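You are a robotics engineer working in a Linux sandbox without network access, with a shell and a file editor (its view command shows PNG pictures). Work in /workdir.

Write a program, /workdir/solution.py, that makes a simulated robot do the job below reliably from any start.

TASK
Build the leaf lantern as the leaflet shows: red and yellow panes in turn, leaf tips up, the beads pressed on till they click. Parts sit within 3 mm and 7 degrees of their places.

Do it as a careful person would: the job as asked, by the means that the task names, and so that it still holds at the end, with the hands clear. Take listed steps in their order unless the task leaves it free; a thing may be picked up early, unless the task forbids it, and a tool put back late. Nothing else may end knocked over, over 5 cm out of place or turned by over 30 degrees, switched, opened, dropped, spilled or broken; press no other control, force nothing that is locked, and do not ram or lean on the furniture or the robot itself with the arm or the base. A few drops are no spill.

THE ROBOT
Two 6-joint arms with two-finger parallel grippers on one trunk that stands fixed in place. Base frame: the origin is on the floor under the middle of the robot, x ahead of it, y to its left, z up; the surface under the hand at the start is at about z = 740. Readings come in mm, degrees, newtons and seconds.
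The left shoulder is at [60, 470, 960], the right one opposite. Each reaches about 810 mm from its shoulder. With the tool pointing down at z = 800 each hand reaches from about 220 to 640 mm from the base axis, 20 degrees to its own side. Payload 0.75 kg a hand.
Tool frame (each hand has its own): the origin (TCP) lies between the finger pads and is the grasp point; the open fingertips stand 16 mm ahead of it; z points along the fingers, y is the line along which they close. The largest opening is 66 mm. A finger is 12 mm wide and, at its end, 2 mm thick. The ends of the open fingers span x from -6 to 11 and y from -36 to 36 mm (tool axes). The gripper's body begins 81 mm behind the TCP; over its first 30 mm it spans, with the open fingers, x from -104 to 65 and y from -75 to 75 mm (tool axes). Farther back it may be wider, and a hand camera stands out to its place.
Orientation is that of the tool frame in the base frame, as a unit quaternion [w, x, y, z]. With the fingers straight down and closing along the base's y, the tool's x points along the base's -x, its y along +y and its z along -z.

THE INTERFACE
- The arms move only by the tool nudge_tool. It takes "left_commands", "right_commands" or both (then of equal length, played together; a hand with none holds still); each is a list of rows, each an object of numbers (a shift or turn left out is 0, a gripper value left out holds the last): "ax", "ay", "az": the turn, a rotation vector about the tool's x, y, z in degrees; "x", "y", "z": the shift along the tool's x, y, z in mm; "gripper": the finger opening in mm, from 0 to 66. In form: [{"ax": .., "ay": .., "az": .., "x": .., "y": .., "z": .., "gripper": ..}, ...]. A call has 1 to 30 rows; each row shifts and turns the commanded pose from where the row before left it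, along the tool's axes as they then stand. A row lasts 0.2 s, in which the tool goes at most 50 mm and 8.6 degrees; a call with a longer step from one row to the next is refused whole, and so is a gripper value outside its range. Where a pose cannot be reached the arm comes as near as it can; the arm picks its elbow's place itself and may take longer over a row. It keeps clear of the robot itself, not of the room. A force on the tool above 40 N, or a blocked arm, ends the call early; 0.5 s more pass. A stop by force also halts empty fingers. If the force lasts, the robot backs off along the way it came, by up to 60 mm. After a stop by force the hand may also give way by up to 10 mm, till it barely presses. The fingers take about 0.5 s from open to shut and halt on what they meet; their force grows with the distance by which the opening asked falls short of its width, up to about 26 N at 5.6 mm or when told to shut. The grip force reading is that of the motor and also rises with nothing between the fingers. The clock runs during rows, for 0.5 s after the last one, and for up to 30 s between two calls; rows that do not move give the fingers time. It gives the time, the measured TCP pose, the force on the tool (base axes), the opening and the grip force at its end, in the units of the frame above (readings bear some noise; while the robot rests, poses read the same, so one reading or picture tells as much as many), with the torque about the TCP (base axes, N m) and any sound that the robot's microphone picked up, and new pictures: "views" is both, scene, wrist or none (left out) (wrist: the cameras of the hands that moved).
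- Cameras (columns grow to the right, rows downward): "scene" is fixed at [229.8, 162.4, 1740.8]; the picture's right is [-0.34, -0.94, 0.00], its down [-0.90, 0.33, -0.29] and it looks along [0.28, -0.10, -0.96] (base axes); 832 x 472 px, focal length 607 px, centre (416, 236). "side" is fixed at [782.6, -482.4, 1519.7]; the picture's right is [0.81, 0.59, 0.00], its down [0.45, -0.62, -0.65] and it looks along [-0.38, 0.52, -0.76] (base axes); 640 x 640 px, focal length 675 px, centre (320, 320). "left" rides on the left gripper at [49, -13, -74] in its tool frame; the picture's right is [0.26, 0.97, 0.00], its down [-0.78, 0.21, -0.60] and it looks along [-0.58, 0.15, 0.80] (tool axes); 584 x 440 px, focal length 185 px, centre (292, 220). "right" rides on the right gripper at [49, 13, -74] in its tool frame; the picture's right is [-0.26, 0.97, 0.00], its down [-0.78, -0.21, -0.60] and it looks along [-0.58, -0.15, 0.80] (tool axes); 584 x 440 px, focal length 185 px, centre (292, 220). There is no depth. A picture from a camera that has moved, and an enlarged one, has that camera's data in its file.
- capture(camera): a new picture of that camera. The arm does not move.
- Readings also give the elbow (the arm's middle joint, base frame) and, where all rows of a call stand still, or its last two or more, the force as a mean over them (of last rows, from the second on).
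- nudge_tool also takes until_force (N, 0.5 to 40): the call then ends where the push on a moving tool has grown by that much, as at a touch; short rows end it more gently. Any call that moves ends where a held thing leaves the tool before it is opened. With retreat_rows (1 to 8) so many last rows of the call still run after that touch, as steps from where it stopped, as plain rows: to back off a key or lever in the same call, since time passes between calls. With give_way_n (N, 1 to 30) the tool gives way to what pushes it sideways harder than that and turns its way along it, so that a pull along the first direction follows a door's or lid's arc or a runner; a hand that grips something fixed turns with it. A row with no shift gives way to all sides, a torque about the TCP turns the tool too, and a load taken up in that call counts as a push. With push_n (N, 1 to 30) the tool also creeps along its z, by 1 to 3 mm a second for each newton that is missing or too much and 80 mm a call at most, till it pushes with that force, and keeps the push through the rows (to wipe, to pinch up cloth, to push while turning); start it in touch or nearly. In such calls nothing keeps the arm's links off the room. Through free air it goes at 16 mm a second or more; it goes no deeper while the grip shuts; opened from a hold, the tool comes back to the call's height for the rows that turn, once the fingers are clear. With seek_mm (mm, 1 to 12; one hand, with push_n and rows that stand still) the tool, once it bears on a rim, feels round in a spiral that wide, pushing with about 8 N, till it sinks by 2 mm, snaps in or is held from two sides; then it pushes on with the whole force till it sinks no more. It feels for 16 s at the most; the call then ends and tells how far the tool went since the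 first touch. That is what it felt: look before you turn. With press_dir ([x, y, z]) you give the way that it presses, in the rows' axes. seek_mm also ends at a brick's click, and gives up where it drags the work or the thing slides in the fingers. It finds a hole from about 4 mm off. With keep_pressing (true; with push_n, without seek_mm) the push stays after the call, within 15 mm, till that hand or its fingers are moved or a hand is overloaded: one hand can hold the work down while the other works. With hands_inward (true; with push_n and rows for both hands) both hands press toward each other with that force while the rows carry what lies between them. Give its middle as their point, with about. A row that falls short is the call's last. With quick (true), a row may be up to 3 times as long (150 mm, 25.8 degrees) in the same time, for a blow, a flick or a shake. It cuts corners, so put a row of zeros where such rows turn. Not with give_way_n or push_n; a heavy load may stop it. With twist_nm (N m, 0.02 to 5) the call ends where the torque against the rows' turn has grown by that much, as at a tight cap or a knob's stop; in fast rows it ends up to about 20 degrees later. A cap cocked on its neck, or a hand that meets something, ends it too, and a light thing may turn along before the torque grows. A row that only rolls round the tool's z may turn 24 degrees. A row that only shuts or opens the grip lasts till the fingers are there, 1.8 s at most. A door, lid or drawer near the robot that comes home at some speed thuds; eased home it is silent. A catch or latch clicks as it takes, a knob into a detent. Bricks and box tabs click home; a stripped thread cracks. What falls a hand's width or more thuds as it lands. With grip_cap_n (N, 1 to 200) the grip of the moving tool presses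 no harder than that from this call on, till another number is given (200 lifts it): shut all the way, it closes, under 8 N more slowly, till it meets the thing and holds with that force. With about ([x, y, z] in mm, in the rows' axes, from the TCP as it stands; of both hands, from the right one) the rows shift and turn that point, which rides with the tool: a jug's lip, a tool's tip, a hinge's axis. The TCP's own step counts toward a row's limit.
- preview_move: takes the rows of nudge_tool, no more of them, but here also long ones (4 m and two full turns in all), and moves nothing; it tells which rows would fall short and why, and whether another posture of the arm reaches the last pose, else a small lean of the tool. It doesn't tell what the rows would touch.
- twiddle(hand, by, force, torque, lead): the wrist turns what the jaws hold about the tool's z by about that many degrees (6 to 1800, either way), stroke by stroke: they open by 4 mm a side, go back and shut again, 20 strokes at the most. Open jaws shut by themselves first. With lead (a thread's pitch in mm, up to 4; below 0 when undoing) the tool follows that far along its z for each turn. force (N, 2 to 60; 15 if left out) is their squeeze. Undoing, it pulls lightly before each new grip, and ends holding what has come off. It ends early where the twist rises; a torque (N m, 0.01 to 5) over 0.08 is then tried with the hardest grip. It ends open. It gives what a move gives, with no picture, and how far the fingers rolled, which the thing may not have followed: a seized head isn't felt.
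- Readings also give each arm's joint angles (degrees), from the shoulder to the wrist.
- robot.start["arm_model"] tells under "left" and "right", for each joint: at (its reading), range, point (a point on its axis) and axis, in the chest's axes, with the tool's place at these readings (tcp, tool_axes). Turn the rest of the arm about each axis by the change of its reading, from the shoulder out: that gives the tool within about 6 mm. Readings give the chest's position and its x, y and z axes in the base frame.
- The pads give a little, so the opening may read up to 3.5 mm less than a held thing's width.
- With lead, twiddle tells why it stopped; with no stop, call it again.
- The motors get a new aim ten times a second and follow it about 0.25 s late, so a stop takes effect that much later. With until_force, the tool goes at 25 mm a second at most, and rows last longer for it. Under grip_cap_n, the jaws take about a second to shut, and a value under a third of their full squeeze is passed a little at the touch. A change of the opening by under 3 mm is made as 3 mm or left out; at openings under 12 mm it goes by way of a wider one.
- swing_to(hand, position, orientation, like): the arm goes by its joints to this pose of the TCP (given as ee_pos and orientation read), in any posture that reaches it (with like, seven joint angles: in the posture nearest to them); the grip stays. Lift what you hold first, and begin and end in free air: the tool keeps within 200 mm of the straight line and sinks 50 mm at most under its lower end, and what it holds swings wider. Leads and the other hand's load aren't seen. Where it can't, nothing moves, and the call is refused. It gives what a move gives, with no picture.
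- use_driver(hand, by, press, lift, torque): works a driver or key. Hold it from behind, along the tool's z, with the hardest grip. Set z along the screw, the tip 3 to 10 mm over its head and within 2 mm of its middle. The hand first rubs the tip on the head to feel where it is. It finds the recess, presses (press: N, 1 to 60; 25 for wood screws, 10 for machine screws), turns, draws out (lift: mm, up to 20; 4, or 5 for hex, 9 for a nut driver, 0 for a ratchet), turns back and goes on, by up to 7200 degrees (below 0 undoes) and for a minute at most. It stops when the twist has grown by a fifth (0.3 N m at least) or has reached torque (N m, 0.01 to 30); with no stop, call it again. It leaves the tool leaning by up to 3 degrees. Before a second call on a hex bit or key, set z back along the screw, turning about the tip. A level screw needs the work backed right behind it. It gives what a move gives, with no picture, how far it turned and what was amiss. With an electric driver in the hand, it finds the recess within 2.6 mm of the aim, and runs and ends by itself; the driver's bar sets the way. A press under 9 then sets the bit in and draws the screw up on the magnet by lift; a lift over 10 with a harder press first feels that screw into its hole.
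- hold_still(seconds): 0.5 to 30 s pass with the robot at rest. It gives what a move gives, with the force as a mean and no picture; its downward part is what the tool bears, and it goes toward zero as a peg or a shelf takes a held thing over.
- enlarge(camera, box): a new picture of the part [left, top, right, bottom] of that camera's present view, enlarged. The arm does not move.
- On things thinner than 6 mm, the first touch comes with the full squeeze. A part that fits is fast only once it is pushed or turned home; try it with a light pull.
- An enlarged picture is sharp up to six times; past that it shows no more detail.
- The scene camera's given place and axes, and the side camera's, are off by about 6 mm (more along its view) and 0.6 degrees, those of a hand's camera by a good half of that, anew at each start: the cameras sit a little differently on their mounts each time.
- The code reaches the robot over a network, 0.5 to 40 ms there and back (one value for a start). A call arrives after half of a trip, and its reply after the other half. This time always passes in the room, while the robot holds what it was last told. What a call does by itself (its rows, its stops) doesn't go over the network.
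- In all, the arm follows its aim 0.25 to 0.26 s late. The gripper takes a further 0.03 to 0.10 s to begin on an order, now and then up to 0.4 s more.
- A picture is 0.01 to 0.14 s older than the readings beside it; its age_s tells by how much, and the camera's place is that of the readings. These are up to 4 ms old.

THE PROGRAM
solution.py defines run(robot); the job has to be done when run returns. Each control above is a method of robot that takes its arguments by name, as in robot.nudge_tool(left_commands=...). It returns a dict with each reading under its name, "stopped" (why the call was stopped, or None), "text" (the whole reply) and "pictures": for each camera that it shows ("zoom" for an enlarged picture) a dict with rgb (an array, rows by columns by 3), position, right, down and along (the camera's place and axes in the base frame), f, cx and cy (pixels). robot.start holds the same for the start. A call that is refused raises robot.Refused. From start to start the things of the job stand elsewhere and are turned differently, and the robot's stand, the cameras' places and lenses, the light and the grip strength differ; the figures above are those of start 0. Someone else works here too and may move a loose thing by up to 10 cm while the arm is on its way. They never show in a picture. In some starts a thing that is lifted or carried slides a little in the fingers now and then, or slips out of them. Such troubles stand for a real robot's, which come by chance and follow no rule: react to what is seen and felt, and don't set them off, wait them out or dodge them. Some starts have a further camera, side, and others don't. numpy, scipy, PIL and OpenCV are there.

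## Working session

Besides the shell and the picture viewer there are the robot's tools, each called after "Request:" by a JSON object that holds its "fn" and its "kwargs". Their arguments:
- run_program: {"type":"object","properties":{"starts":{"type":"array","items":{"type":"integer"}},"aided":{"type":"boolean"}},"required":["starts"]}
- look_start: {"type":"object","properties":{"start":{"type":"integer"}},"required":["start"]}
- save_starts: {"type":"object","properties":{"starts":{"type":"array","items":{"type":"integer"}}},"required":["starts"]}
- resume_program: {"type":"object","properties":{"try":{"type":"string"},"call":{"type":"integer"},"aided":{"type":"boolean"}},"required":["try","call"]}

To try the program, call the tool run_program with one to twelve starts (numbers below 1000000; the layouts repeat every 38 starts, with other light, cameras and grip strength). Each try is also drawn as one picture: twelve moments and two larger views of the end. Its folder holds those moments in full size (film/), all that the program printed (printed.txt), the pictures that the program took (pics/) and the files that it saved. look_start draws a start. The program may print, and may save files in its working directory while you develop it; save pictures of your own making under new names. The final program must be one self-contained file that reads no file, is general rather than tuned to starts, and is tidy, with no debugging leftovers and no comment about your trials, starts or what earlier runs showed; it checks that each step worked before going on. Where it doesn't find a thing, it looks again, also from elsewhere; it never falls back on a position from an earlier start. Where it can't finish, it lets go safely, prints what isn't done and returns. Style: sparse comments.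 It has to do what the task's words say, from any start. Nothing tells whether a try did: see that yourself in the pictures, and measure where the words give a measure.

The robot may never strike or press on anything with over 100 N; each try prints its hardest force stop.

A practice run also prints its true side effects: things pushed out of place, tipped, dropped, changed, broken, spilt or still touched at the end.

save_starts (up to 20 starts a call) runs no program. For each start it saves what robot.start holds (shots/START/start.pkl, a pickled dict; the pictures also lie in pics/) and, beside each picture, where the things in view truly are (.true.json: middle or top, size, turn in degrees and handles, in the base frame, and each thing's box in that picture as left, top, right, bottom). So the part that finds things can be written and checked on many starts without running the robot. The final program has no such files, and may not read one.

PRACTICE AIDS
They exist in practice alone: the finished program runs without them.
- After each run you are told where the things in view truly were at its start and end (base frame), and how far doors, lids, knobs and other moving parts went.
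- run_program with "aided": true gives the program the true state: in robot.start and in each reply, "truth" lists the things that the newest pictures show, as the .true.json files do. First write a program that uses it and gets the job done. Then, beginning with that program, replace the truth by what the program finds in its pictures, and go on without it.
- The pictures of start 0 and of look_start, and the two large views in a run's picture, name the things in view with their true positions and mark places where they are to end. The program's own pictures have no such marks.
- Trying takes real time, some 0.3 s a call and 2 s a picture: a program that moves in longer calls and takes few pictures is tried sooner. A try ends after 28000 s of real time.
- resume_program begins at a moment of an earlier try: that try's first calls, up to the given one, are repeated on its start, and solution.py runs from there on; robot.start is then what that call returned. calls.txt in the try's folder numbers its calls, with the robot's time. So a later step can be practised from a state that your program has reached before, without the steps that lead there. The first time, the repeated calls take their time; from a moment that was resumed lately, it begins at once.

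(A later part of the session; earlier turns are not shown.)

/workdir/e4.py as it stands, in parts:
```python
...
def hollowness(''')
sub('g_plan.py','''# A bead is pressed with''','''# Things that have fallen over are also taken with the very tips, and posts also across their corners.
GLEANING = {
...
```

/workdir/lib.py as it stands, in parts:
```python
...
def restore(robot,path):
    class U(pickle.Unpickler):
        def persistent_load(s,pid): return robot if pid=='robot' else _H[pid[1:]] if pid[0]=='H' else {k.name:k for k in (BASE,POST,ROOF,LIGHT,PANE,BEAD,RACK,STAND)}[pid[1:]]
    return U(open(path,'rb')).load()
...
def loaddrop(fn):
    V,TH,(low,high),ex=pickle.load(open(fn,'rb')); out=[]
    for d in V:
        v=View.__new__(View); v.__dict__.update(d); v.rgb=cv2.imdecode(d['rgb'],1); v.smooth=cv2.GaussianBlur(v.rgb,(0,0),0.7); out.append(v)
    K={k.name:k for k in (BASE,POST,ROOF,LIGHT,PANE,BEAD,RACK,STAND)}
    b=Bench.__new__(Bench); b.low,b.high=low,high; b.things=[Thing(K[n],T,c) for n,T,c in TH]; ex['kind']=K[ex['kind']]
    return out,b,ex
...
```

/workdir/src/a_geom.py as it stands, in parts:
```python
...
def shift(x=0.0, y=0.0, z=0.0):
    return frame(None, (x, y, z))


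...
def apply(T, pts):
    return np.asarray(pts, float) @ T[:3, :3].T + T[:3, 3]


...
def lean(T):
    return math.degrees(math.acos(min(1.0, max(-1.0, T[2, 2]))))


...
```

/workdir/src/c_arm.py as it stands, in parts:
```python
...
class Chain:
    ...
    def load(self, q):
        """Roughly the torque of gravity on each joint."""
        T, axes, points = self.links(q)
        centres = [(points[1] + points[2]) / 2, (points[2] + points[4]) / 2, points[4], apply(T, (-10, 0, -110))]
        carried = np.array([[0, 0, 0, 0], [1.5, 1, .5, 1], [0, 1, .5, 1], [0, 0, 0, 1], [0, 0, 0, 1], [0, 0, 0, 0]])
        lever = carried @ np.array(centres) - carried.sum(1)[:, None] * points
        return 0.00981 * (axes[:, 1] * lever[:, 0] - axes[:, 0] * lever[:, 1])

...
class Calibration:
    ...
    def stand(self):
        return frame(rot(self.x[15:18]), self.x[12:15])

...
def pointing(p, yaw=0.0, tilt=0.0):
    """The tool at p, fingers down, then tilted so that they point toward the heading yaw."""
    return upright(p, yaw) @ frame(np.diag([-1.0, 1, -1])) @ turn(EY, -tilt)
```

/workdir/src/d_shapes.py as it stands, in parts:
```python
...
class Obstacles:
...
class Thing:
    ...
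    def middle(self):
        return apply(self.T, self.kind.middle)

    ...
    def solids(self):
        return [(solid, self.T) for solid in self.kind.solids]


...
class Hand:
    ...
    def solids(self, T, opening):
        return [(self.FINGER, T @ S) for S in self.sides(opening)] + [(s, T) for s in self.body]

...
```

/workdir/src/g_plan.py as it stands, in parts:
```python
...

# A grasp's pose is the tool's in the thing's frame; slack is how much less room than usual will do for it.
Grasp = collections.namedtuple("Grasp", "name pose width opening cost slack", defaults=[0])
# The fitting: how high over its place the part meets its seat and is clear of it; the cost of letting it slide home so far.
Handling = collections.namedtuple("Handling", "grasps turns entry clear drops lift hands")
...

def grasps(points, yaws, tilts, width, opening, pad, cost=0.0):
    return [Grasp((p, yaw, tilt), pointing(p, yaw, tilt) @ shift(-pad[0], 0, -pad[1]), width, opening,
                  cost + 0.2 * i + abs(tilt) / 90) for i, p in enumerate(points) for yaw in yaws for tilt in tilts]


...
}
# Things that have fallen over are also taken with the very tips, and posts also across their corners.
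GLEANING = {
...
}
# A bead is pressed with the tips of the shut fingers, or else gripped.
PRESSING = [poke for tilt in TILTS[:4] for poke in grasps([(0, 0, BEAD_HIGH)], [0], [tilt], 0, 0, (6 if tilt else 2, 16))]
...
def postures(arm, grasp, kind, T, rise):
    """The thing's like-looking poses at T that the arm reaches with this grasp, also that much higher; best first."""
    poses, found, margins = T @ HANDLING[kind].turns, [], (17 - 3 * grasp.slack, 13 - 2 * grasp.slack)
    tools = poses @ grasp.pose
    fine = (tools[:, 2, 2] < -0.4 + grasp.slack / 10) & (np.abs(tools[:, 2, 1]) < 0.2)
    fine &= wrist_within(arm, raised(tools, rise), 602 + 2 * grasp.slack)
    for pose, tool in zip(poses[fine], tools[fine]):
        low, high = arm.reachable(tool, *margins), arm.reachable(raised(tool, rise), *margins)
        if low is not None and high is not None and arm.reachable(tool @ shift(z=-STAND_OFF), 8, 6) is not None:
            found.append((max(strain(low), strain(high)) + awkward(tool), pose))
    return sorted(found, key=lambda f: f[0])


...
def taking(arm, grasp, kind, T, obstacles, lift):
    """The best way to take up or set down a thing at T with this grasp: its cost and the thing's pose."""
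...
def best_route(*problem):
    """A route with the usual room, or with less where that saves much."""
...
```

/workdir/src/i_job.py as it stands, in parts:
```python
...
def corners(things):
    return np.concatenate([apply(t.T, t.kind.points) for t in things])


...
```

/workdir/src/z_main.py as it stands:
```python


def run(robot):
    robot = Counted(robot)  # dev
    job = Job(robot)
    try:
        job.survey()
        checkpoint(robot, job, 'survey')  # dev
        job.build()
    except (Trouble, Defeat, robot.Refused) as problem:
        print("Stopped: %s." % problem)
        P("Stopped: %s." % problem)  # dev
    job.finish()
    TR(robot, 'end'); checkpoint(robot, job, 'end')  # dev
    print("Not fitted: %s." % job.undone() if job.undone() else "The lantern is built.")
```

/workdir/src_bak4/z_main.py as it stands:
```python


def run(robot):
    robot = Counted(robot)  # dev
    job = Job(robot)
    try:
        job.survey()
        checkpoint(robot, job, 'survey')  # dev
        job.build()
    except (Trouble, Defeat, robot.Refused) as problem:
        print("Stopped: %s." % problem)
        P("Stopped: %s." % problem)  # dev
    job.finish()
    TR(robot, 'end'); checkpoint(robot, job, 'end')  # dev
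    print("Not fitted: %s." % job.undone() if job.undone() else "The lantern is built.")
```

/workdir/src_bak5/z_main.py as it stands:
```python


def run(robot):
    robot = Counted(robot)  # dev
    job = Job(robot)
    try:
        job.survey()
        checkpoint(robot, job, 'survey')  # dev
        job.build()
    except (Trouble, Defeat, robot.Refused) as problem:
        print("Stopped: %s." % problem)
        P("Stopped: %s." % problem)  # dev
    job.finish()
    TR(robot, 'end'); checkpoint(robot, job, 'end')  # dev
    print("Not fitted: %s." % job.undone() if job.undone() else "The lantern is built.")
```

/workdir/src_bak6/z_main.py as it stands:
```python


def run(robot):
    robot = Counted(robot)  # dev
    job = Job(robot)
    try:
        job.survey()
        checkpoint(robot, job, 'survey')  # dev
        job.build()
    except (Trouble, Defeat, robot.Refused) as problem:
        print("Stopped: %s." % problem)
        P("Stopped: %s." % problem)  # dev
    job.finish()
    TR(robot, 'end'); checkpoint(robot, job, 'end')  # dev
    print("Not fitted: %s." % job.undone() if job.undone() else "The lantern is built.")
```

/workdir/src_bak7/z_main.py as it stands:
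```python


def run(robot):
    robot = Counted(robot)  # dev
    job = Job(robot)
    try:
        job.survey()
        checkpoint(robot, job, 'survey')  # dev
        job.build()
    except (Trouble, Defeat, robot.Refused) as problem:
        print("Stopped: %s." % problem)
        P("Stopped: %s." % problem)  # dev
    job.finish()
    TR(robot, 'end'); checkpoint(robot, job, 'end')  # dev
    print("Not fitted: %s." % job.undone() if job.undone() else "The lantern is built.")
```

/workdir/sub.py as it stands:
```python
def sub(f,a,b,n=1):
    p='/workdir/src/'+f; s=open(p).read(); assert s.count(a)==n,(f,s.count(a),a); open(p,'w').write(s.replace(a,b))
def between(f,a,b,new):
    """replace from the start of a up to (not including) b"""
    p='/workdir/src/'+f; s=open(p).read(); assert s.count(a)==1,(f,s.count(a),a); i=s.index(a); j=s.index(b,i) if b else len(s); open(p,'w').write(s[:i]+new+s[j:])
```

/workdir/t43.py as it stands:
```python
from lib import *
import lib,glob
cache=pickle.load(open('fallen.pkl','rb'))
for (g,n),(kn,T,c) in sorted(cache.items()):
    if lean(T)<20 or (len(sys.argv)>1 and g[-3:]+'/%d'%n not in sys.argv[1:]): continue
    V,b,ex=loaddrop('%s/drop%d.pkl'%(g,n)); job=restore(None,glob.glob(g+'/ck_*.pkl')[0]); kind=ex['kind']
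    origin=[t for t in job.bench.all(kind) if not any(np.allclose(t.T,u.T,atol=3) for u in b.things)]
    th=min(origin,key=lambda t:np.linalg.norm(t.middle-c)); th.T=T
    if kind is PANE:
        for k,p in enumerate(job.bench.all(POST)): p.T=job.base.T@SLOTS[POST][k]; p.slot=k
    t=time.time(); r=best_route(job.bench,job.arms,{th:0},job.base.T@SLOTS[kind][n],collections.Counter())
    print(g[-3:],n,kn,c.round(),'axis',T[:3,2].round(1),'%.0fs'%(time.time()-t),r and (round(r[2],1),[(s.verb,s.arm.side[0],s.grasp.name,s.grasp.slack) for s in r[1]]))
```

```bash
cd /workdir && sed -i 's/for u in b.things)\]/for u in b.all(kind))]/' t43.py && python3 t43.py
```

```text
114 1 pane [ 583. -136.   26.] axis [-0.6  0.8  0. ] 3s None
114 2 post [630. 147.   8.] axis [-0.1 -1.  -0. ] 3s None
114 3 pane [ 434. -193.    1.] axis [-0.9  0.4 -0. ] 1s (np.float64(9.0), [('take', 'r', ((0, 0, 36), 0, 90), 0), ('offer', 'r', ((0, 0, 36), 0, 90), 0), ('take', 'l', ((0, 0, 76), 90, 30), 0), ('fit', 'l', ((0, 0, 76), 90, 30), 0)])
114 4 post [577. 197.   8.] axis [ 0.5 -0.9 -0. ] 3s None
114 5 pane [ 494. -114.   15.] axis [ 1. -0.  0.] 1s (np.float64(9.7), [('take', 'r', ((0, 0, 8), 0, 90), 0), ('offer', 'r', ((0, 0, 8), 0, 90), 0), ('take', 'l', ((0, 13, 78), 90, 52), 0), ('fit', 'l', ((0, 13, 78), 90, 52), 0)])
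115 0 post [508. 359.  22.] axis [-0.9 -0.4  0. ] 2s None
115 1 pane [ 494. -215.    9.] axis [ 1.  -0.  -0.2] 1s (np.float64(6.1), [('take', 'r', ((0, 0, 52), 0, 105), 0), ('offer', 'r', ((0, 0, 52), 0, 105), 0), ('take', 'l', ((0, 0, 76), 90, 0), 0), ('fit', 'l', ((0, 0, 76), 90, 0), 0)])
115 2 post [492. 340.  30.] axis [-0.7  0.6  0.4] 3s None
115 5 pane [ 358. -135.    1.] axis [-1.  -0.1  0. ] 1s (np.float64(9.2), [('take', 'r', ((0, 0, 8), 0, 90), 0), ('offer', 'r', ((0, 0, 8), 0, 90), 0), ('take', 'l', ((0, 0, 76), 90, 30), 0), ('fit', 'l', ((0, 0, 76), 90, 30), 0)])
116 0 post [575. 190.   8.] axis [-0.2 -1.   0. ] 14s None
116 1 pane [530.  54.   1.] axis [0.9 0.4 0. ] 4s None
116 3 pane [456.  12.  15.] axis [-0.  1. -0.] 11s (np.float64(22.8), [('take', 'r', ((0, 0, 20), 0, -105), 2), ('offer', 'r', ((0, 0, 20), 0, -105), 2), ('take', 'l', ((0, 0, 77), 0, 52), 2), ('fit', 'l', ((0, 0, 77), 0, 52), 2)])
116 4 post [548. 256.   8.] axis [ 0.2 -1.  -0. ] 5s (np.float64(14.5), [('take', 'l', ((0, 0, 57), 60, 75), 2), ('fit', 'l', ((0, 0, 57), 60, 75), 2)])
116 5 pane [542.  59.   4.] axis [0.7 0.7 0. ] 2s None
117 0 post [504. 256.   8.] axis [ 0. -1.  0.] 3s None
117 3 pane [ 448. -138.   15.] axis [-0.9 -0.5 -0. ] 8s (np.float64(19.4), [('take', 'r', ((0, 0, 77), 0, 62), 2), ('fit', 'r', ((0, 0, 77), 0, 62), 2)])
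117 5 pane [ 502. -314.    1.] axis [ 1.  0. -0.] 3s (np.float64(15.4), [('take', 'r', ((0, 0, 36), 0, 90), 1), ('offer', 'r', ((0, 0, 36), 0, 90), 1), ('take', 'l', ((0, 0, 76), 90, 52), 1), ('fit', 'l', ((0, 0, 76), 90, 52), 1)])
118 0 post [558. 187.   8.] axis [ 0. -1. -0.] 18s (np.float64(35.8), [('take', 'l', ((0, 0, 30), 60, 90), 0), ('offer', 'l', ((0, 0, 30), 60, 90), 0), ('take', 'r', ((0, 0, 85), 30, 0), 0), ('offer', 'r', ((0, 0, 85), 30, 0), 0), ('take', 'l', ((0, 0, 32), 90, 90), 0), ('offer', 'l', ((0, 0, 32), 90, 90), 0), ('take', 'r', ((0, 0, 85), 90, 52), 0), ('offer', 'r', ((0, 0, 85), 90, 52), 0), ('take', 'l', ((0, 0, 32), 30, 62), 0), ('offer', 'l', ((0, 0, 32), 30, 62), 0), ('take', 'r', ((0, 0, 85), 90, 62), 0), ('fit', 'r', ((0, 0, 85), 90, 62), 0)])
118 1 pane [ 625. -187.    6.] axis [ 0.9 -0.4 -0.1] 4s None
118 4 post [535.  20.   8.] axis [-0.6 -0.8  0. ] 3s None
118 5 pane [430.   3.  10.] axis [-1.   0.1 -0. ] 2s None
119 1 pane [ 496. -141.    9.] axis [-1.  -0.   0.2] 1s (np.float64(10.2), [('take', 'r', ((0, 0, 36), 0, 90), 0), ('offer', 'r', ((0, 0, 36), 0, 90), 0), ('take', 'l', ((0, 0, 77), 0, 15), 0), ('fit', 'l', ((0, 0, 77), 0, 15), 0)])
119 2 post [501. 113.   8.] axis [-0.8 -0.6 -0. ] 4s (np.float64(14.7), [('take', 'l', ((0, 0, 57), 60, 62), 2), ('fit', 'l', ((0, 0, 57), 60, 62), 2)])
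119 3 pane [ 477. -176.   14.] axis [-1.  -0.1  0.1] 5s None
120 2 post [426. 403.  18.] axis [-0.9 -0.4 -0.1] 1s (np.float64(6.0), [('take', 'l', ((0, 0, 57), 0, 52), 0), ('fit', 'l', ((0, 0, 57), 0, 52), 0)])
120 3 pane [ 477. -109.    9.] axis [ 0. -1.  0.] 3s None
120 4 post [592. 238.   8.] axis [ 0.2 -1.  -0. ] 1s (np.float64(7.4), [('take', 'l', ((0, 0, 30), 0, 90), 0), ('offer', 'l', ((0, 0, 30), 0, 90), 0), ('take', 'r', ((0, 0, 85), 90, 42), 0), ('fit', 'r', ((0, 0, 85), 90, 42), 0)])
120 5 pane [542.  68.   1.] axis [1.  0.2 0. ] 4s None
122 0 post [603. 358.   8.] axis [ 1.   0.2 -0. ] 1s (np.float64(8.3), [('take', 'l', ((0, 0, 30), 60, 110), 0), ('offer', 'l', ((0, 0, 30), 60, 110), 0), ('take', 'r', ((0, 0, 85), 90, 42), 0), ('fit', 'r', ((0, 0, 85), 90, 42), 0)])
122 3 pane [ 661. -203.    1.] axis [ 0.8  0.6 -0. ] 5s None
122 4 post [578.  99.   8.] axis [ 0.9 -0.5 -0. ] 1s (np.float64(6.7), [('take', 'l', ((0, 0, 30), 60, 110), 0), ('offer', 'l', ((0, 0, 30), 60, 110), 0), ('take', 'r', ((0, 0, 85), 90, 15), 0), ('fit', 'r', ((0, 0, 85), 90, 15), 0)])
122 5 pane [ 612. -104.   10.] axis [1.  0.2 0. ] 1s None
```

```bash
cd /workdir && cat > t44.py <<'E'
from lib import *
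import lib,glob
def cases(sel=()):
  cache=pickle.load(open('fallen.pkl','rb'))
  for (g,n),(kn,T,c) in sorted(cache.items(),key=lambda x:(x[1][0],x[0])):
    if lean(T)<20 or (sel and g[-3:]+'/%d'%n not in sel): continue
    V,b,ex=loaddrop('%s/drop%d.pkl'%(g,n)); job=restore(None,glob.glob(g+'/ck_*.pkl')[0]); kind=ex['kind']
    origin=[t for t in job.bench.all(kind) if not any(np.allclose(t.T,u.T,atol=3) for u in b.all(kind))]
    th=min(origin,key=lambda t:np.linalg.norm(t.middle-c)); th.T=T
    if kind is PANE:
        for k,p in enumerate(job.bench.all(POST)): p.T=job.base.T@SLOTS[POST][k]; p.slot=k
    yield g[-3:]+'/%d'%n,job,th,n
if __name__=='__main__':
  for name,job,th,n in cases(sys.argv[1:]):
    kind=th.kind; out=[]
    others=[t for t in job.bench.all(kind) if t is not th]
    for but in ([th],[th]+others):
      obs=Obstacles(job.bench.fixed+job.bench.solids(*but)); r=t=0
      for arm in job.arms:
        for g in HANDLING[kind].grasps+GLEANING[kind]:
            g=g._replace(slack=2)
            r+=bool(postures(arm,g,kind,th.T,20)); t+=bool(taking(arm,g,kind,th.T,obs,20))
      out.append((r,t))
    far=[np.linalg.norm((th.middle-apply(a.cal.stand(),a.chain.shoulder))[:2]).round() for a in job.arms]
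    print(name,kind.name,th.middle.round(),th.T[:3,2].round(1),'reach,room',out,far)
E
python3 t44.py
```

```text
114/1 pane [ 583. -136.   27.] [-0.6  0.8  0. ] reach,room [(0, 0), (0, 0)] [np.float64(814.0), np.float64(626.0)]
114/3 pane [ 434. -193.    2.] [-0.9  0.4 -0. ] reach,room [(57, 22), (57, 36)] [np.float64(775.0), np.float64(470.0)]
114/5 pane [ 494. -113.   16.] [ 1. -0.  0.] reach,room [(34, 8), (34, 28)] [np.float64(741.0), np.float64(566.0)]
115/1 pane [ 494. -215.    9.] [ 1.  -0.  -0.2] reach,room [(36, 10), (36, 34)] [np.float64(820.0), np.float64(506.0)]
115/5 pane [ 358. -135.    2.] [-1.  -0.1  0. ] reach,room [(57, 35), (57, 36)] [np.float64(683.0), np.float64(447.0)]
116/1 pane [530.  55.   2.] [0.9 0.4 0. ] reach,room [(0, 0), (0, 0)] [np.float64(647.0), np.float64(712.0)]
116/3 pane [456.  12.  16.] [-0.  1. -0.] reach,room [(32, 5), (32, 9)] [np.float64(625.0), np.float64(631.0)]
116/5 pane [542.  59.   5.] [0.7 0.7 0. ] reach,room [(0, 0), (0, 0)] [np.float64(653.0), np.float64(724.0)]
117/3 pane [ 448. -138.   16.] [-0.9 -0.5 -0. ] reach,room [(53, 3), (53, 27)] [np.float64(736.0), np.float64(508.0)]
117/5 pane [ 502. -314.    1.] [ 1.  0. -0.] reach,room [(44, 5), (44, 18)] [np.float64(914.0), np.float64(470.0)]
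118/1 pane [ 625. -187.    7.] [ 0.9 -0.4 -0.1] reach,room [(0, 0), (0, 0)] [np.float64(885.0), np.float64(638.0)]
118/5 pane [430.   4.  11.] [-1.   0.1 -0. ] reach,room [(0, 0), (0, 0)] [np.float64(613.0), np.float64(601.0)]
119/1 pane [ 496. -141.    9.] [-1.  -0.   0.2] reach,room [(39, 8), (39, 12)] [np.float64(767.0), np.float64(548.0)]
119/3 pane [ 477. -176.   14.] [-1.  -0.1  0.1] reach,room [(0, 0), (0, 0)] [np.float64(785.0), np.float64(512.0)]
120/3 pane [ 478. -109.    9.] [ 0. -1.  0.] reach,room [(0, 0), (0, 0)] [np.float64(726.0), np.float64(558.0)]
120/5 pane [542.  69.   2.] [1.  0.2 0. ] reach,room [(2, 0), (2, 0)] [np.float64(639.0), np.float64(726.0)]
122/3 pane [ 661. -202.    2.] [ 0.8  0.6 -0. ] reach,room [(4, 0), (4, 4)] [np.float64(925.0), np.float64(661.0)]
122/5 pane [ 612. -103.   10.] [1.  0.2 0. ] reach,room [(0, 0), (0, 0)] [np.float64(820.0), np.float64(664.0)]
114/2 post [630. 146.   9.] [-0.1 -1.  -0. ] reach,room [(0, 0), (0, 0)] [np.float64(669.0), np.float64(842.0)]
114/4 post [578. 197.   8.] [ 0.5 -0.9 -0. ] reach,room [(9, 1), (9, 9)] [np.float64(599.0), np.float64(846.0)]
115/0 post [508. 359.  22.] [-0.9 -0.4  0. ] reach,room [(25, 0), (25, 23)] [np.float64(467.0), np.float64(938.0)]
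115/2 post [492. 341.  30.] [-0.7  0.6  0.4] reach,room [(0, 0), (0, 0)] [np.float64(457.0), np.float64(913.0)]
116/0 post [576. 190.   8.] [-0.2 -1.   0. ] reach,room [(8, 5), (8, 5)] [np.float64(605.0), np.float64(844.0)]
116/4 post [549. 255.   8.] [ 0.2 -1.  -0. ] reach,room [(16, 9), (16, 11)] [np.float64(552.0), np.float64(880.0)]
117/0 post [504. 256.   9.] [ 0. -1.  0.] reach,room [(22, 0), (22, 0)] [np.float64(510.0), np.float64(846.0)]
118/0 post [559. 186.   8.] [ 0. -1. -0.] reach,room [(10, 5), (10, 10)] [np.float64(592.0), np.float64(824.0)]
118/4 post [534.  19.   8.] [-0.6 -0.8  0. ] reach,room [(8, 0), (8, 0)] [np.float64(673.0), np.float64(683.0)]
119/2 post [501. 113.   8.] [-0.8 -0.6 -0. ] reach,room [(23, 2), (23, 10)] [np.float64(583.0), np.float64(728.0)]
120/2 post [426. 403.  18.] [-0.9 -0.4 -0.1] reach,room [(27, 15), (27, 23)] [np.float64(382.0), np.float64(944.0)]
120/4 post [593. 238.   8.] [ 0.2 -1.  -0. ] reach,room [(10, 6), (10, 9)] [np.float64(592.0), np.float64(888.0)]
122/0 post [603. 359.   8.] [ 1.   0.2 -0. ] reach,room [(10, 3), (10, 10)] [np.float64(578.0), np.float64(987.0)]
122/4 post [578.  99.   8.] [ 0.9 -0.5 -0. ] reach,room [(5, 1), (5, 5)] [np.float64(662.0), np.float64(767.0)]
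```

```bash
cd /workdir && cat > e5.py <<'E'
from sub import *
sub('g_plan.py','''# A grasp's pose is the tool's in the thing's frame; slack is how much less room than usual will do for it.
Grasp = collections.namedtuple("Grasp", "name pose width opening cost slack", defaults=[0])
''','''# A grasp's pose is the tool's in the thing's frame; slant is how far from level the fingers may close, as a sine;
# slack is how much less room than usual will do for it.
Grasp = collections.namedtuple("Grasp", "name pose width opening cost slant slack", defaults=[0])
''')
sub('g_plan.py','''def grasps(points, yaws, tilts, width, opening, pad, cost=0.0):
    return [Grasp((p, yaw, tilt), pointing(p, yaw, tilt) @ shift(-pad[0], 0, -pad[1]), width, opening,
                  cost + 0.2 * i + abs(tilt) / 90) for i, p in enumerate(points) for yaw in yaws for tilt in tilts]
''','''def grasps(points, yaws, tilts, width, opening, pad, cost=0.0, slant=0.2):
    return [Grasp((p, yaw, tilt, pad), pointing(p, yaw, tilt) @ shift(-pad[0], 0, -pad[1]), width, opening,
                  cost + 0.2 * i + abs(tilt) / 90, slant) for i, p in enumerate(points) for yaw in yaws for tilt in tilts]


def pinches(levels, yaws, tilts, width, opening, depth, cost):
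    """Grasps on a lying thing in which the lowest corner of the fingertips goes just so far past its middle."""
    return [grasp for tilt in tilts for side in (1, -1) for grasp in grasps(
        [(0, 0, z) for z in levels], yaws, [side * tilt], width, opening,
        (2, 16 - (depth - 5 * abs(math.cos(tilt * RAD))) / math.sin(tilt * RAD)), cost, 0.8)]
''')
between('g_plan.py','# Things that have fallen over','# A bead is pressed','''# More grasps for things that have fallen over: with the very tips, and on posts also across their corners.
GLEANING = {
    POST: pinches((57, 85, 30), [0, 60], (45, 60, 90, 115, 135), 18.4, 27, 5.5, 0.5)
    + pinches((57, 85, 30), [30, 90], (45, 60, 90, 115, 135), 16, 22, 2.5, 2),
    PANE: pinches((36, 52, 20, 68, 8, 80), [0], (50, 70, 90, 110, 130), PANE_WIDE, 62, 0.4, 8)
    + grasps([(0, -19, z) for z in (20, 44, 68)], [90], (30, 60, 90, 120, 150), 3, 12, (2, 11), 1, 0.9),
}
''')
sub('g_plan.py','''(np.abs(tools[:, 2, 1]) < 0.2)''','''(np.abs(tools[:, 2, 1]) < grasp.slant)''')
E
python3 e5.py && python3 t44.py; cat > t43.py <<'E'
from t44 import *
for name,job,th,n in cases(sys.argv[1:]):
    kind=th.kind; others=[t for t in job.bench.all(kind) if t is not th]
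    job.bench.things=[t for t in job.bench.things if t not in others]
    k=int(np.argmin([np.linalg.norm((job.base.T@S)[:2,3]) for S in SLOTS[kind]]))
    t=time.time(); r=best_route(job.bench,job.arms,{th:0},job.base.T@SLOTS[kind][k],collections.Counter())
    print(name,kind.name,th.middle.round(),'axis',th.T[:3,2].round(1),'%.0fs'%(time.time()-t),r and (round(float(r[2]),1),[(s.verb,s.arm.side[0],s.grasp.name[:3],s.grasp.slack) for s in r[1] if s.verb=='take']))
E
python3 t43.py
```

```text
114/1 pane [ 583. -136.   27.] [-0.6  0.8  0. ] reach,room [(0, 0), (0, 0)] [np.float64(814.0), np.float64(626.0)]
114/3 pane [ 434. -193.    2.] [-0.9  0.4 -0. ] reach,room [(78, 36), (78, 57)] [np.float64(775.0), np.float64(470.0)]
114/5 pane [ 494. -113.   16.] [ 1. -0.  0.] reach,room [(42, 17), (42, 38)] [np.float64(741.0), np.float64(566.0)]
115/1 pane [ 494. -215.    9.] [ 1.  -0.  -0.2] reach,room [(45, 11), (45, 43)] [np.float64(820.0), np.float64(506.0)]
115/5 pane [ 358. -135.    2.] [-1.  -0.1  0. ] reach,room [(77, 43), (77, 50)] [np.float64(683.0), np.float64(447.0)]
116/1 pane [530.  55.   2.] [0.9 0.4 0. ] reach,room [(6, 0), (6, 0)] [np.float64(647.0), np.float64(712.0)]
116/3 pane [456.  12.  16.] [-0.  1. -0.] reach,room [(61, 2), (61, 24)] [np.float64(625.0), np.float64(631.0)]
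116/5 pane [542.  59.   5.] [0.7 0.7 0. ] reach,room [(6, 1), (6, 4)] [np.float64(653.0), np.float64(724.0)]
117/3 pane [ 448. -138.   16.] [-0.9 -0.5 -0. ] reach,room [(54, 11), (54, 34)] [np.float64(736.0), np.float64(508.0)]
117/5 pane [ 502. -314.    1.] [ 1.  0. -0.] reach,room [(56, 10), (56, 44)] [np.float64(914.0), np.float64(470.0)]
118/1 pane [ 625. -187.    7.] [ 0.9 -0.4 -0.1] reach,room [(2, 0), (2, 2)] [np.float64(885.0), np.float64(638.0)]
118/5 pane [430.   4.  11.] [-1.   0.1 -0. ] reach,room [(41, 6), (41, 6)] [np.float64(613.0), np.float64(601.0)]
119/1 pane [ 496. -141.    9.] [-1.  -0.   0.2] reach,room [(51, 6), (51, 14)] [np.float64(767.0), np.float64(548.0)]
119/3 pane [ 477. -176.   14.] [-1.  -0.1  0.1] reach,room [(29, 2), (29, 19)] [np.float64(785.0), np.float64(512.0)]
120/3 pane [ 478. -109.    9.] [ 0. -1.  0.] reach,room [(26, 0), (26, 14)] [np.float64(726.0), np.float64(558.0)]
120/5 pane [542.  69.   2.] [1.  0.2 0. ] reach,room [(18, 0), (18, 0)] [np.float64(639.0), np.float64(726.0)]
122/3 pane [ 661. -202.    2.] [ 0.8  0.6 -0. ] reach,room [(18, 0), (18, 10)] [np.float64(925.0), np.float64(661.0)]
122/5 pane [ 612. -103.   10.] [1.  0.2 0. ] reach,room [(12, 0), (12, 0)] [np.float64(820.0), np.float64(664.0)]
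114/2 post [630. 146.   9.] [-0.1 -1.  -0. ] reach,room [(18, 3), (18, 6)] [np.float64(669.0), np.float64(842.0)]
114/4 post [578. 197.   8.] [ 0.5 -0.9 -0. ] reach,room [(37, 2), (37, 19)] [np.float64(599.0), np.float64(846.0)]
115/0 post [508. 359.  22.] [-0.9 -0.4  0. ] reach,room [(57, 2), (57, 48)] [np.float64(467.0), np.float64(938.0)]
115/2 post [492. 341.  30.] [-0.7  0.6  0.4] reach,room [(64, 2), (64, 56)] [np.float64(457.0), np.float64(913.0)]
116/0 post [576. 190.   8.] [-0.2 -1.   0. ] reach,room [(38, 8), (38, 11)] [np.float64(605.0), np.float64(844.0)]
116/4 post [549. 255.   8.] [ 0.2 -1.  -0. ] reach,room [(41, 7), (41, 14)] [np.float64(552.0), np.float64(880.0)]
117/0 post [504. 256.   9.] [ 0. -1.  0.] reach,room [(62, 0), (62, 0)] [np.float64(510.0), np.float64(846.0)]
118/0 post [559. 186.   8.] [ 0. -1. -0.] reach,room [(38, 6), (38, 24)] [np.float64(592.0), np.float64(824.0)]
118/4 post [534.  19.   8.] [-0.6 -0.8  0. ] reach,room [(37, 0), (37, 0)] [np.float64(673.0), np.float64(683.0)]
119/2 post [501. 113.   8.] [-0.8 -0.6 -0. ] reach,room [(50, 3), (50, 21)] [np.float64(583.0), np.float64(728.0)]
120/2 post [426. 403.  18.] [-0.9 -0.4 -0.1] reach,room [(84, 42), (84, 72)] [np.float64(382.0), np.float64(944.0)]
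120/4 post [593. 238.   8.] [ 0.2 -1.  -0. ] reach,room [(36, 11), (36, 23)] [np.float64(592.0), np.float64(888.0)]
122/0 post [603. 359.   8.] [ 1.   0.2 -0. ] reach,room [(43, 8), (43, 22)] [np.float64(578.0), np.float64(987.0)]
122/4 post [578.  99.   8.] [ 0.9 -0.5 -0. ] reach,room [(28, 3), (28, 12)] [np.float64(662.0), np.float64(767.0)]
114/1 pane [ 583. -136.   27.] axis [-0.6  0.8  0. ] 3s None
114/3 pane [ 434. -193.    2.] axis [-0.9  0.4 -0. ] 2s (8.2, [('take', 'r', ((0, 0, 36), 0, 90), 0), ('take', 'l', ((0, 0, 76), 90, 15), 0)])
114/5 pane [ 494. -113.   16.] axis [ 1. -0.  0.] 1s (6.7, [('take', 'r', ((0, 0, 22), 0, 90), 0), ('take', 'l', ((0, 0, 76), 90, 15), 0)])
115/1 pane [ 494. -215.    9.] axis [ 1.  -0.  -0.2] 3s (6.0, [('take', 'r', ((0, 0, 36), 0, 110), 0), ('take', 'l', ((0, 0, 76), 90, 0), 0)])
115/5 pane [ 358. -135.    2.] axis [-1.  -0.1  0. ] 3s (7.1, [('take', 'r', ((0, 0, 36), 0, 90), 0), ('take', 'l', ((0, 0, 76), 90, 0), 0)])
116/1 pane [530.  55.   2.] axis [0.9 0.4 0. ] 5s None
116/3 pane [456.  12.  16.] axis [-0.  1. -0.] 2s (6.1, [('take', 'r', ((0, 0, 20), 0, 110), 0), ('take', 'l', ((0, 0, 76), 90, 0), 0)])
116/5 pane [542.  59.   5.] axis [0.7 0.7 0. ] 3s (11.2, [('take', 'r', ((0, 0, 8), 0, 130), 0), ('take', 'l', ((0, 0, 77), 0, 15), 0)])
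117/3 pane [ 448. -138.   16.] axis [-0.9 -0.5 -0. ] 2s (8.1, [('take', 'r', ((0, 0, 36), 0, 90), 0), ('take', 'l', ((0, 0, 76), 90, 30), 0)])
117/5 pane [ 502. -314.    1.] axis [ 1.  0. -0.] 4s (16.3, [('take', 'r', ((0, 0, 8), 0, -130), 0), ('take', 'l', ((0, 0, 77), 0, 52), 0)])
118/1 pane [ 625. -187.    7.] axis [ 0.9 -0.4 -0.1] 5s (21.5, [('take', 'r', ((0, 0, 8), 0, -130), 1), ('take', 'l', ((0, 0, 77), 0, 62), 1)])
118/5 pane [430.   4.  11.] axis [-1.   0.1 -0. ] 3s (23.5, [('take', 'l', ((0, 0, 80), 0, 50), 1)])
119/1 pane [ 496. -141.    9.] axis [-1.  -0.   0.2] 2s (8.4, [('take', 'r', ((0, 0, 36), 0, 90), 0), ('take', 'l', ((0, 0, 76), 90, 30), 0)])
119/3 pane [ 477. -176.   14.] axis [-1.  -0.1  0.1] 3s (12.6, [('take', 'r', ((0, 0, 36), 0, 110), 0), ('take', 'l', ((0, 0, 76), 90, 30), 0)])
120/3 pane [ 478. -109.    9.] axis [ 0. -1.  0.] 9s (18.5, [('take', 'r', ((0, 0, 36), 0, -70), 2), ('take', 'l', ((0, 0, 76), 90, 0), 2)])
120/5 pane [542.  69.   2.] axis [1.  0.2 0. ] 4s None
122/3 pane [ 661. -202.    2.] axis [ 0.8  0.6 -0. ] 1s (10.0, [('take', 'r', ((0, 0, 8), 0, 110), 0), ('take', 'l', ((0, 13, 78), 90, 42), 0)])
122/5 pane [ 612. -103.   10.] axis [1.  0.2 0. ] 4s None
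114/2 post [630. 146.   9.] axis [-0.1 -1.  -0. ] 1s (12.2, [('take', 'l', ((0, 0, 30), 90, 90), 0), ('take', 'r', ((0, 0, 85), 30, 30), 0)])
114/4 post [578. 197.   8.] axis [ 0.5 -0.9 -0. ] 2s (7.7, [('take', 'l', ((0, 0, 30), 0, 90), 0), ('take', 'r', ((0, 0, 85), 30, 30), 0)])
115/0 post [508. 359.  22.] axis [-0.9 -0.4  0. ] 2s (5.9, [('take', 'l', ((0, 0, 57), 0, 60), 0)])
115/2 post [492. 341.  30.] axis [-0.7  0.6  0.4] 2s (6.3, [('take', 'l', ((0, 0, 57), 60, 60), 0)])
116/0 post [576. 190.   8.] axis [-0.2 -1.   0. ] 7s (17.4, [('take', 'l', ((0, 0, 30), 0, 90), 2), ('take', 'r', ((0, 0, 85), 30, 30), 2)])
116/4 post [549. 255.   8.] axis [ 0.2 -1.  -0. ] 1s (10.7, [('take', 'l', ((0, 0, 57), 60, 115), 0), ('take', 'r', ((0, 0, 85), 30, 30), 0)])
117/0 post [504. 256.   9.] axis [ 0. -1.  0.] 5s None
118/0 post [559. 186.   8.] axis [ 0. -1. -0.] 2s (7.3, [('take', 'l', ((0, 0, 30), 60, 90), 0), ('take', 'r', ((0, 0, 85), 30, 30), 0)])
118/4 post [534.  19.   8.] axis [-0.6 -0.8  0. ] 4s None
119/2 post [501. 113.   8.] axis [-0.8 -0.6 -0. ] 2s (6.9, [('take', 'l', ((0, 0, 30), 60, 60), 0)])
120/2 post [426. 403.  18.] axis [-0.9 -0.4 -0.1] 2s (6.3, [('take', 'l', ((0, 0, 57), 0, 60), 0)])
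120/4 post [593. 238.   8.] axis [ 0.2 -1.  -0. ] 2s (8.2, [('take', 'l', ((0, 0, 30), 0, 115), 0), ('take', 'r', ((0, 0, 85), 30, 30), 0)])
122/0 post [603. 359.   8.] axis [ 1.   0.2 -0. ] 1s (6.7, [('take', 'l', ((0, 0, 30), 60, 90), 0), ('take', 'r', ((0, 0, 85), 30, 15), 0)])
122/4 post [578.  99.   8.] axis [ 0.9 -0.5 -0. ] 1s (7.0, [('take', 'l', ((0, 0, 30), 60, 115), 0), ('take', 'r', ((0, 0, 85), 30, 15), 0)])
```

```bash
cd /workdir; ls; wc -l src/*.py; cat build.py
```

```text
__pycache__
a.txt
b.txt
bl.sh
build.py
dev.py
e1.py
e2.py
e3.py
e4.py
e5.py
ed1.py
ed2.py
ed3.py
exp_drop.py
fallen.pkl
lib.py
log.txt
mont.py
pics
plot.py
runs
shots
show.py
sol_dev_keep.py
solution.py
src
src_bak1
src_bak2
src_bak3
src_bak4
src_bak5
src_bak6
src_bak7
start0
sub.py
summ.py
t1.py
t10.py
t11.py
t12.py
t13.py
t14.py
t15.py
t16.py
t17.py
t18.py
t19.py
t2.py
t20.py
t21.py
t22.py
t23.py
t24.py
t25.py
t26.py
t27.py
t28.py
t29.py
t3.py
t30.py
t31.py
t32.py
t33.py
t34.py
t35.py
t36.py
t37.py
t38.py
t39.py
t4.py
t40.py
t41.py
t42.py
t43.py
t44.py
t5.py
t6.py
t7.py
t8.py
t9.py
t_fit.py
t_fr.py
t_g2.py
t_g3.py
t_g4.py
t_grid.py
t_hand.py
t_rect.py
    92 src/a_geom.py
   207 src/b_view.py
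   476 src/c_arm.py
   223 src/d_shapes.py
   179 src/e_sight.py
   251 src/f_bench.py
   244 src/g_plan.py
    87 src/h_moves.py
   646 src/i_job.py
    15 src/z_main.py
  2420 total
import glob,sys,re,shutil,os
mode=sys.argv[1] if len(sys.argv)>1 else ''
if mode in('dev','resume'):
    s="import sys; sys.path.insert(0,'/workdir')\nfrom lib import *\n"+open('src/z_main.py').read()
    if mode=='resume':
        opts=[(a.split('@',2)+['pass'])[:3] for a in sys.argv[2:]]
        s=s.replace('robot = Counted(robot)','robot, job, o = pick(robot, %r)'%opts).replace('    job = Job(robot)\n','').replace('job.survey()','exec(o[2], globals(), locals())')
    s=s.replace('def run(robot):','def run0(robot):')+"""
def run(robot):
    import traceback
    try: run0(robot)
    except Exception: P(traceback.format_exc()); print('CRASH',traceback.format_exc()[-300:])
"""
else:
    s=''.join(l for f in sorted(glob.glob('src/[a-z]_*.py')) for l in open(f) if not l.rstrip().endswith('# dev'))
open('solution.py','w').write(s); compile(s,'solution.py','exec'); print(len(s.splitlines()),'lines')
```

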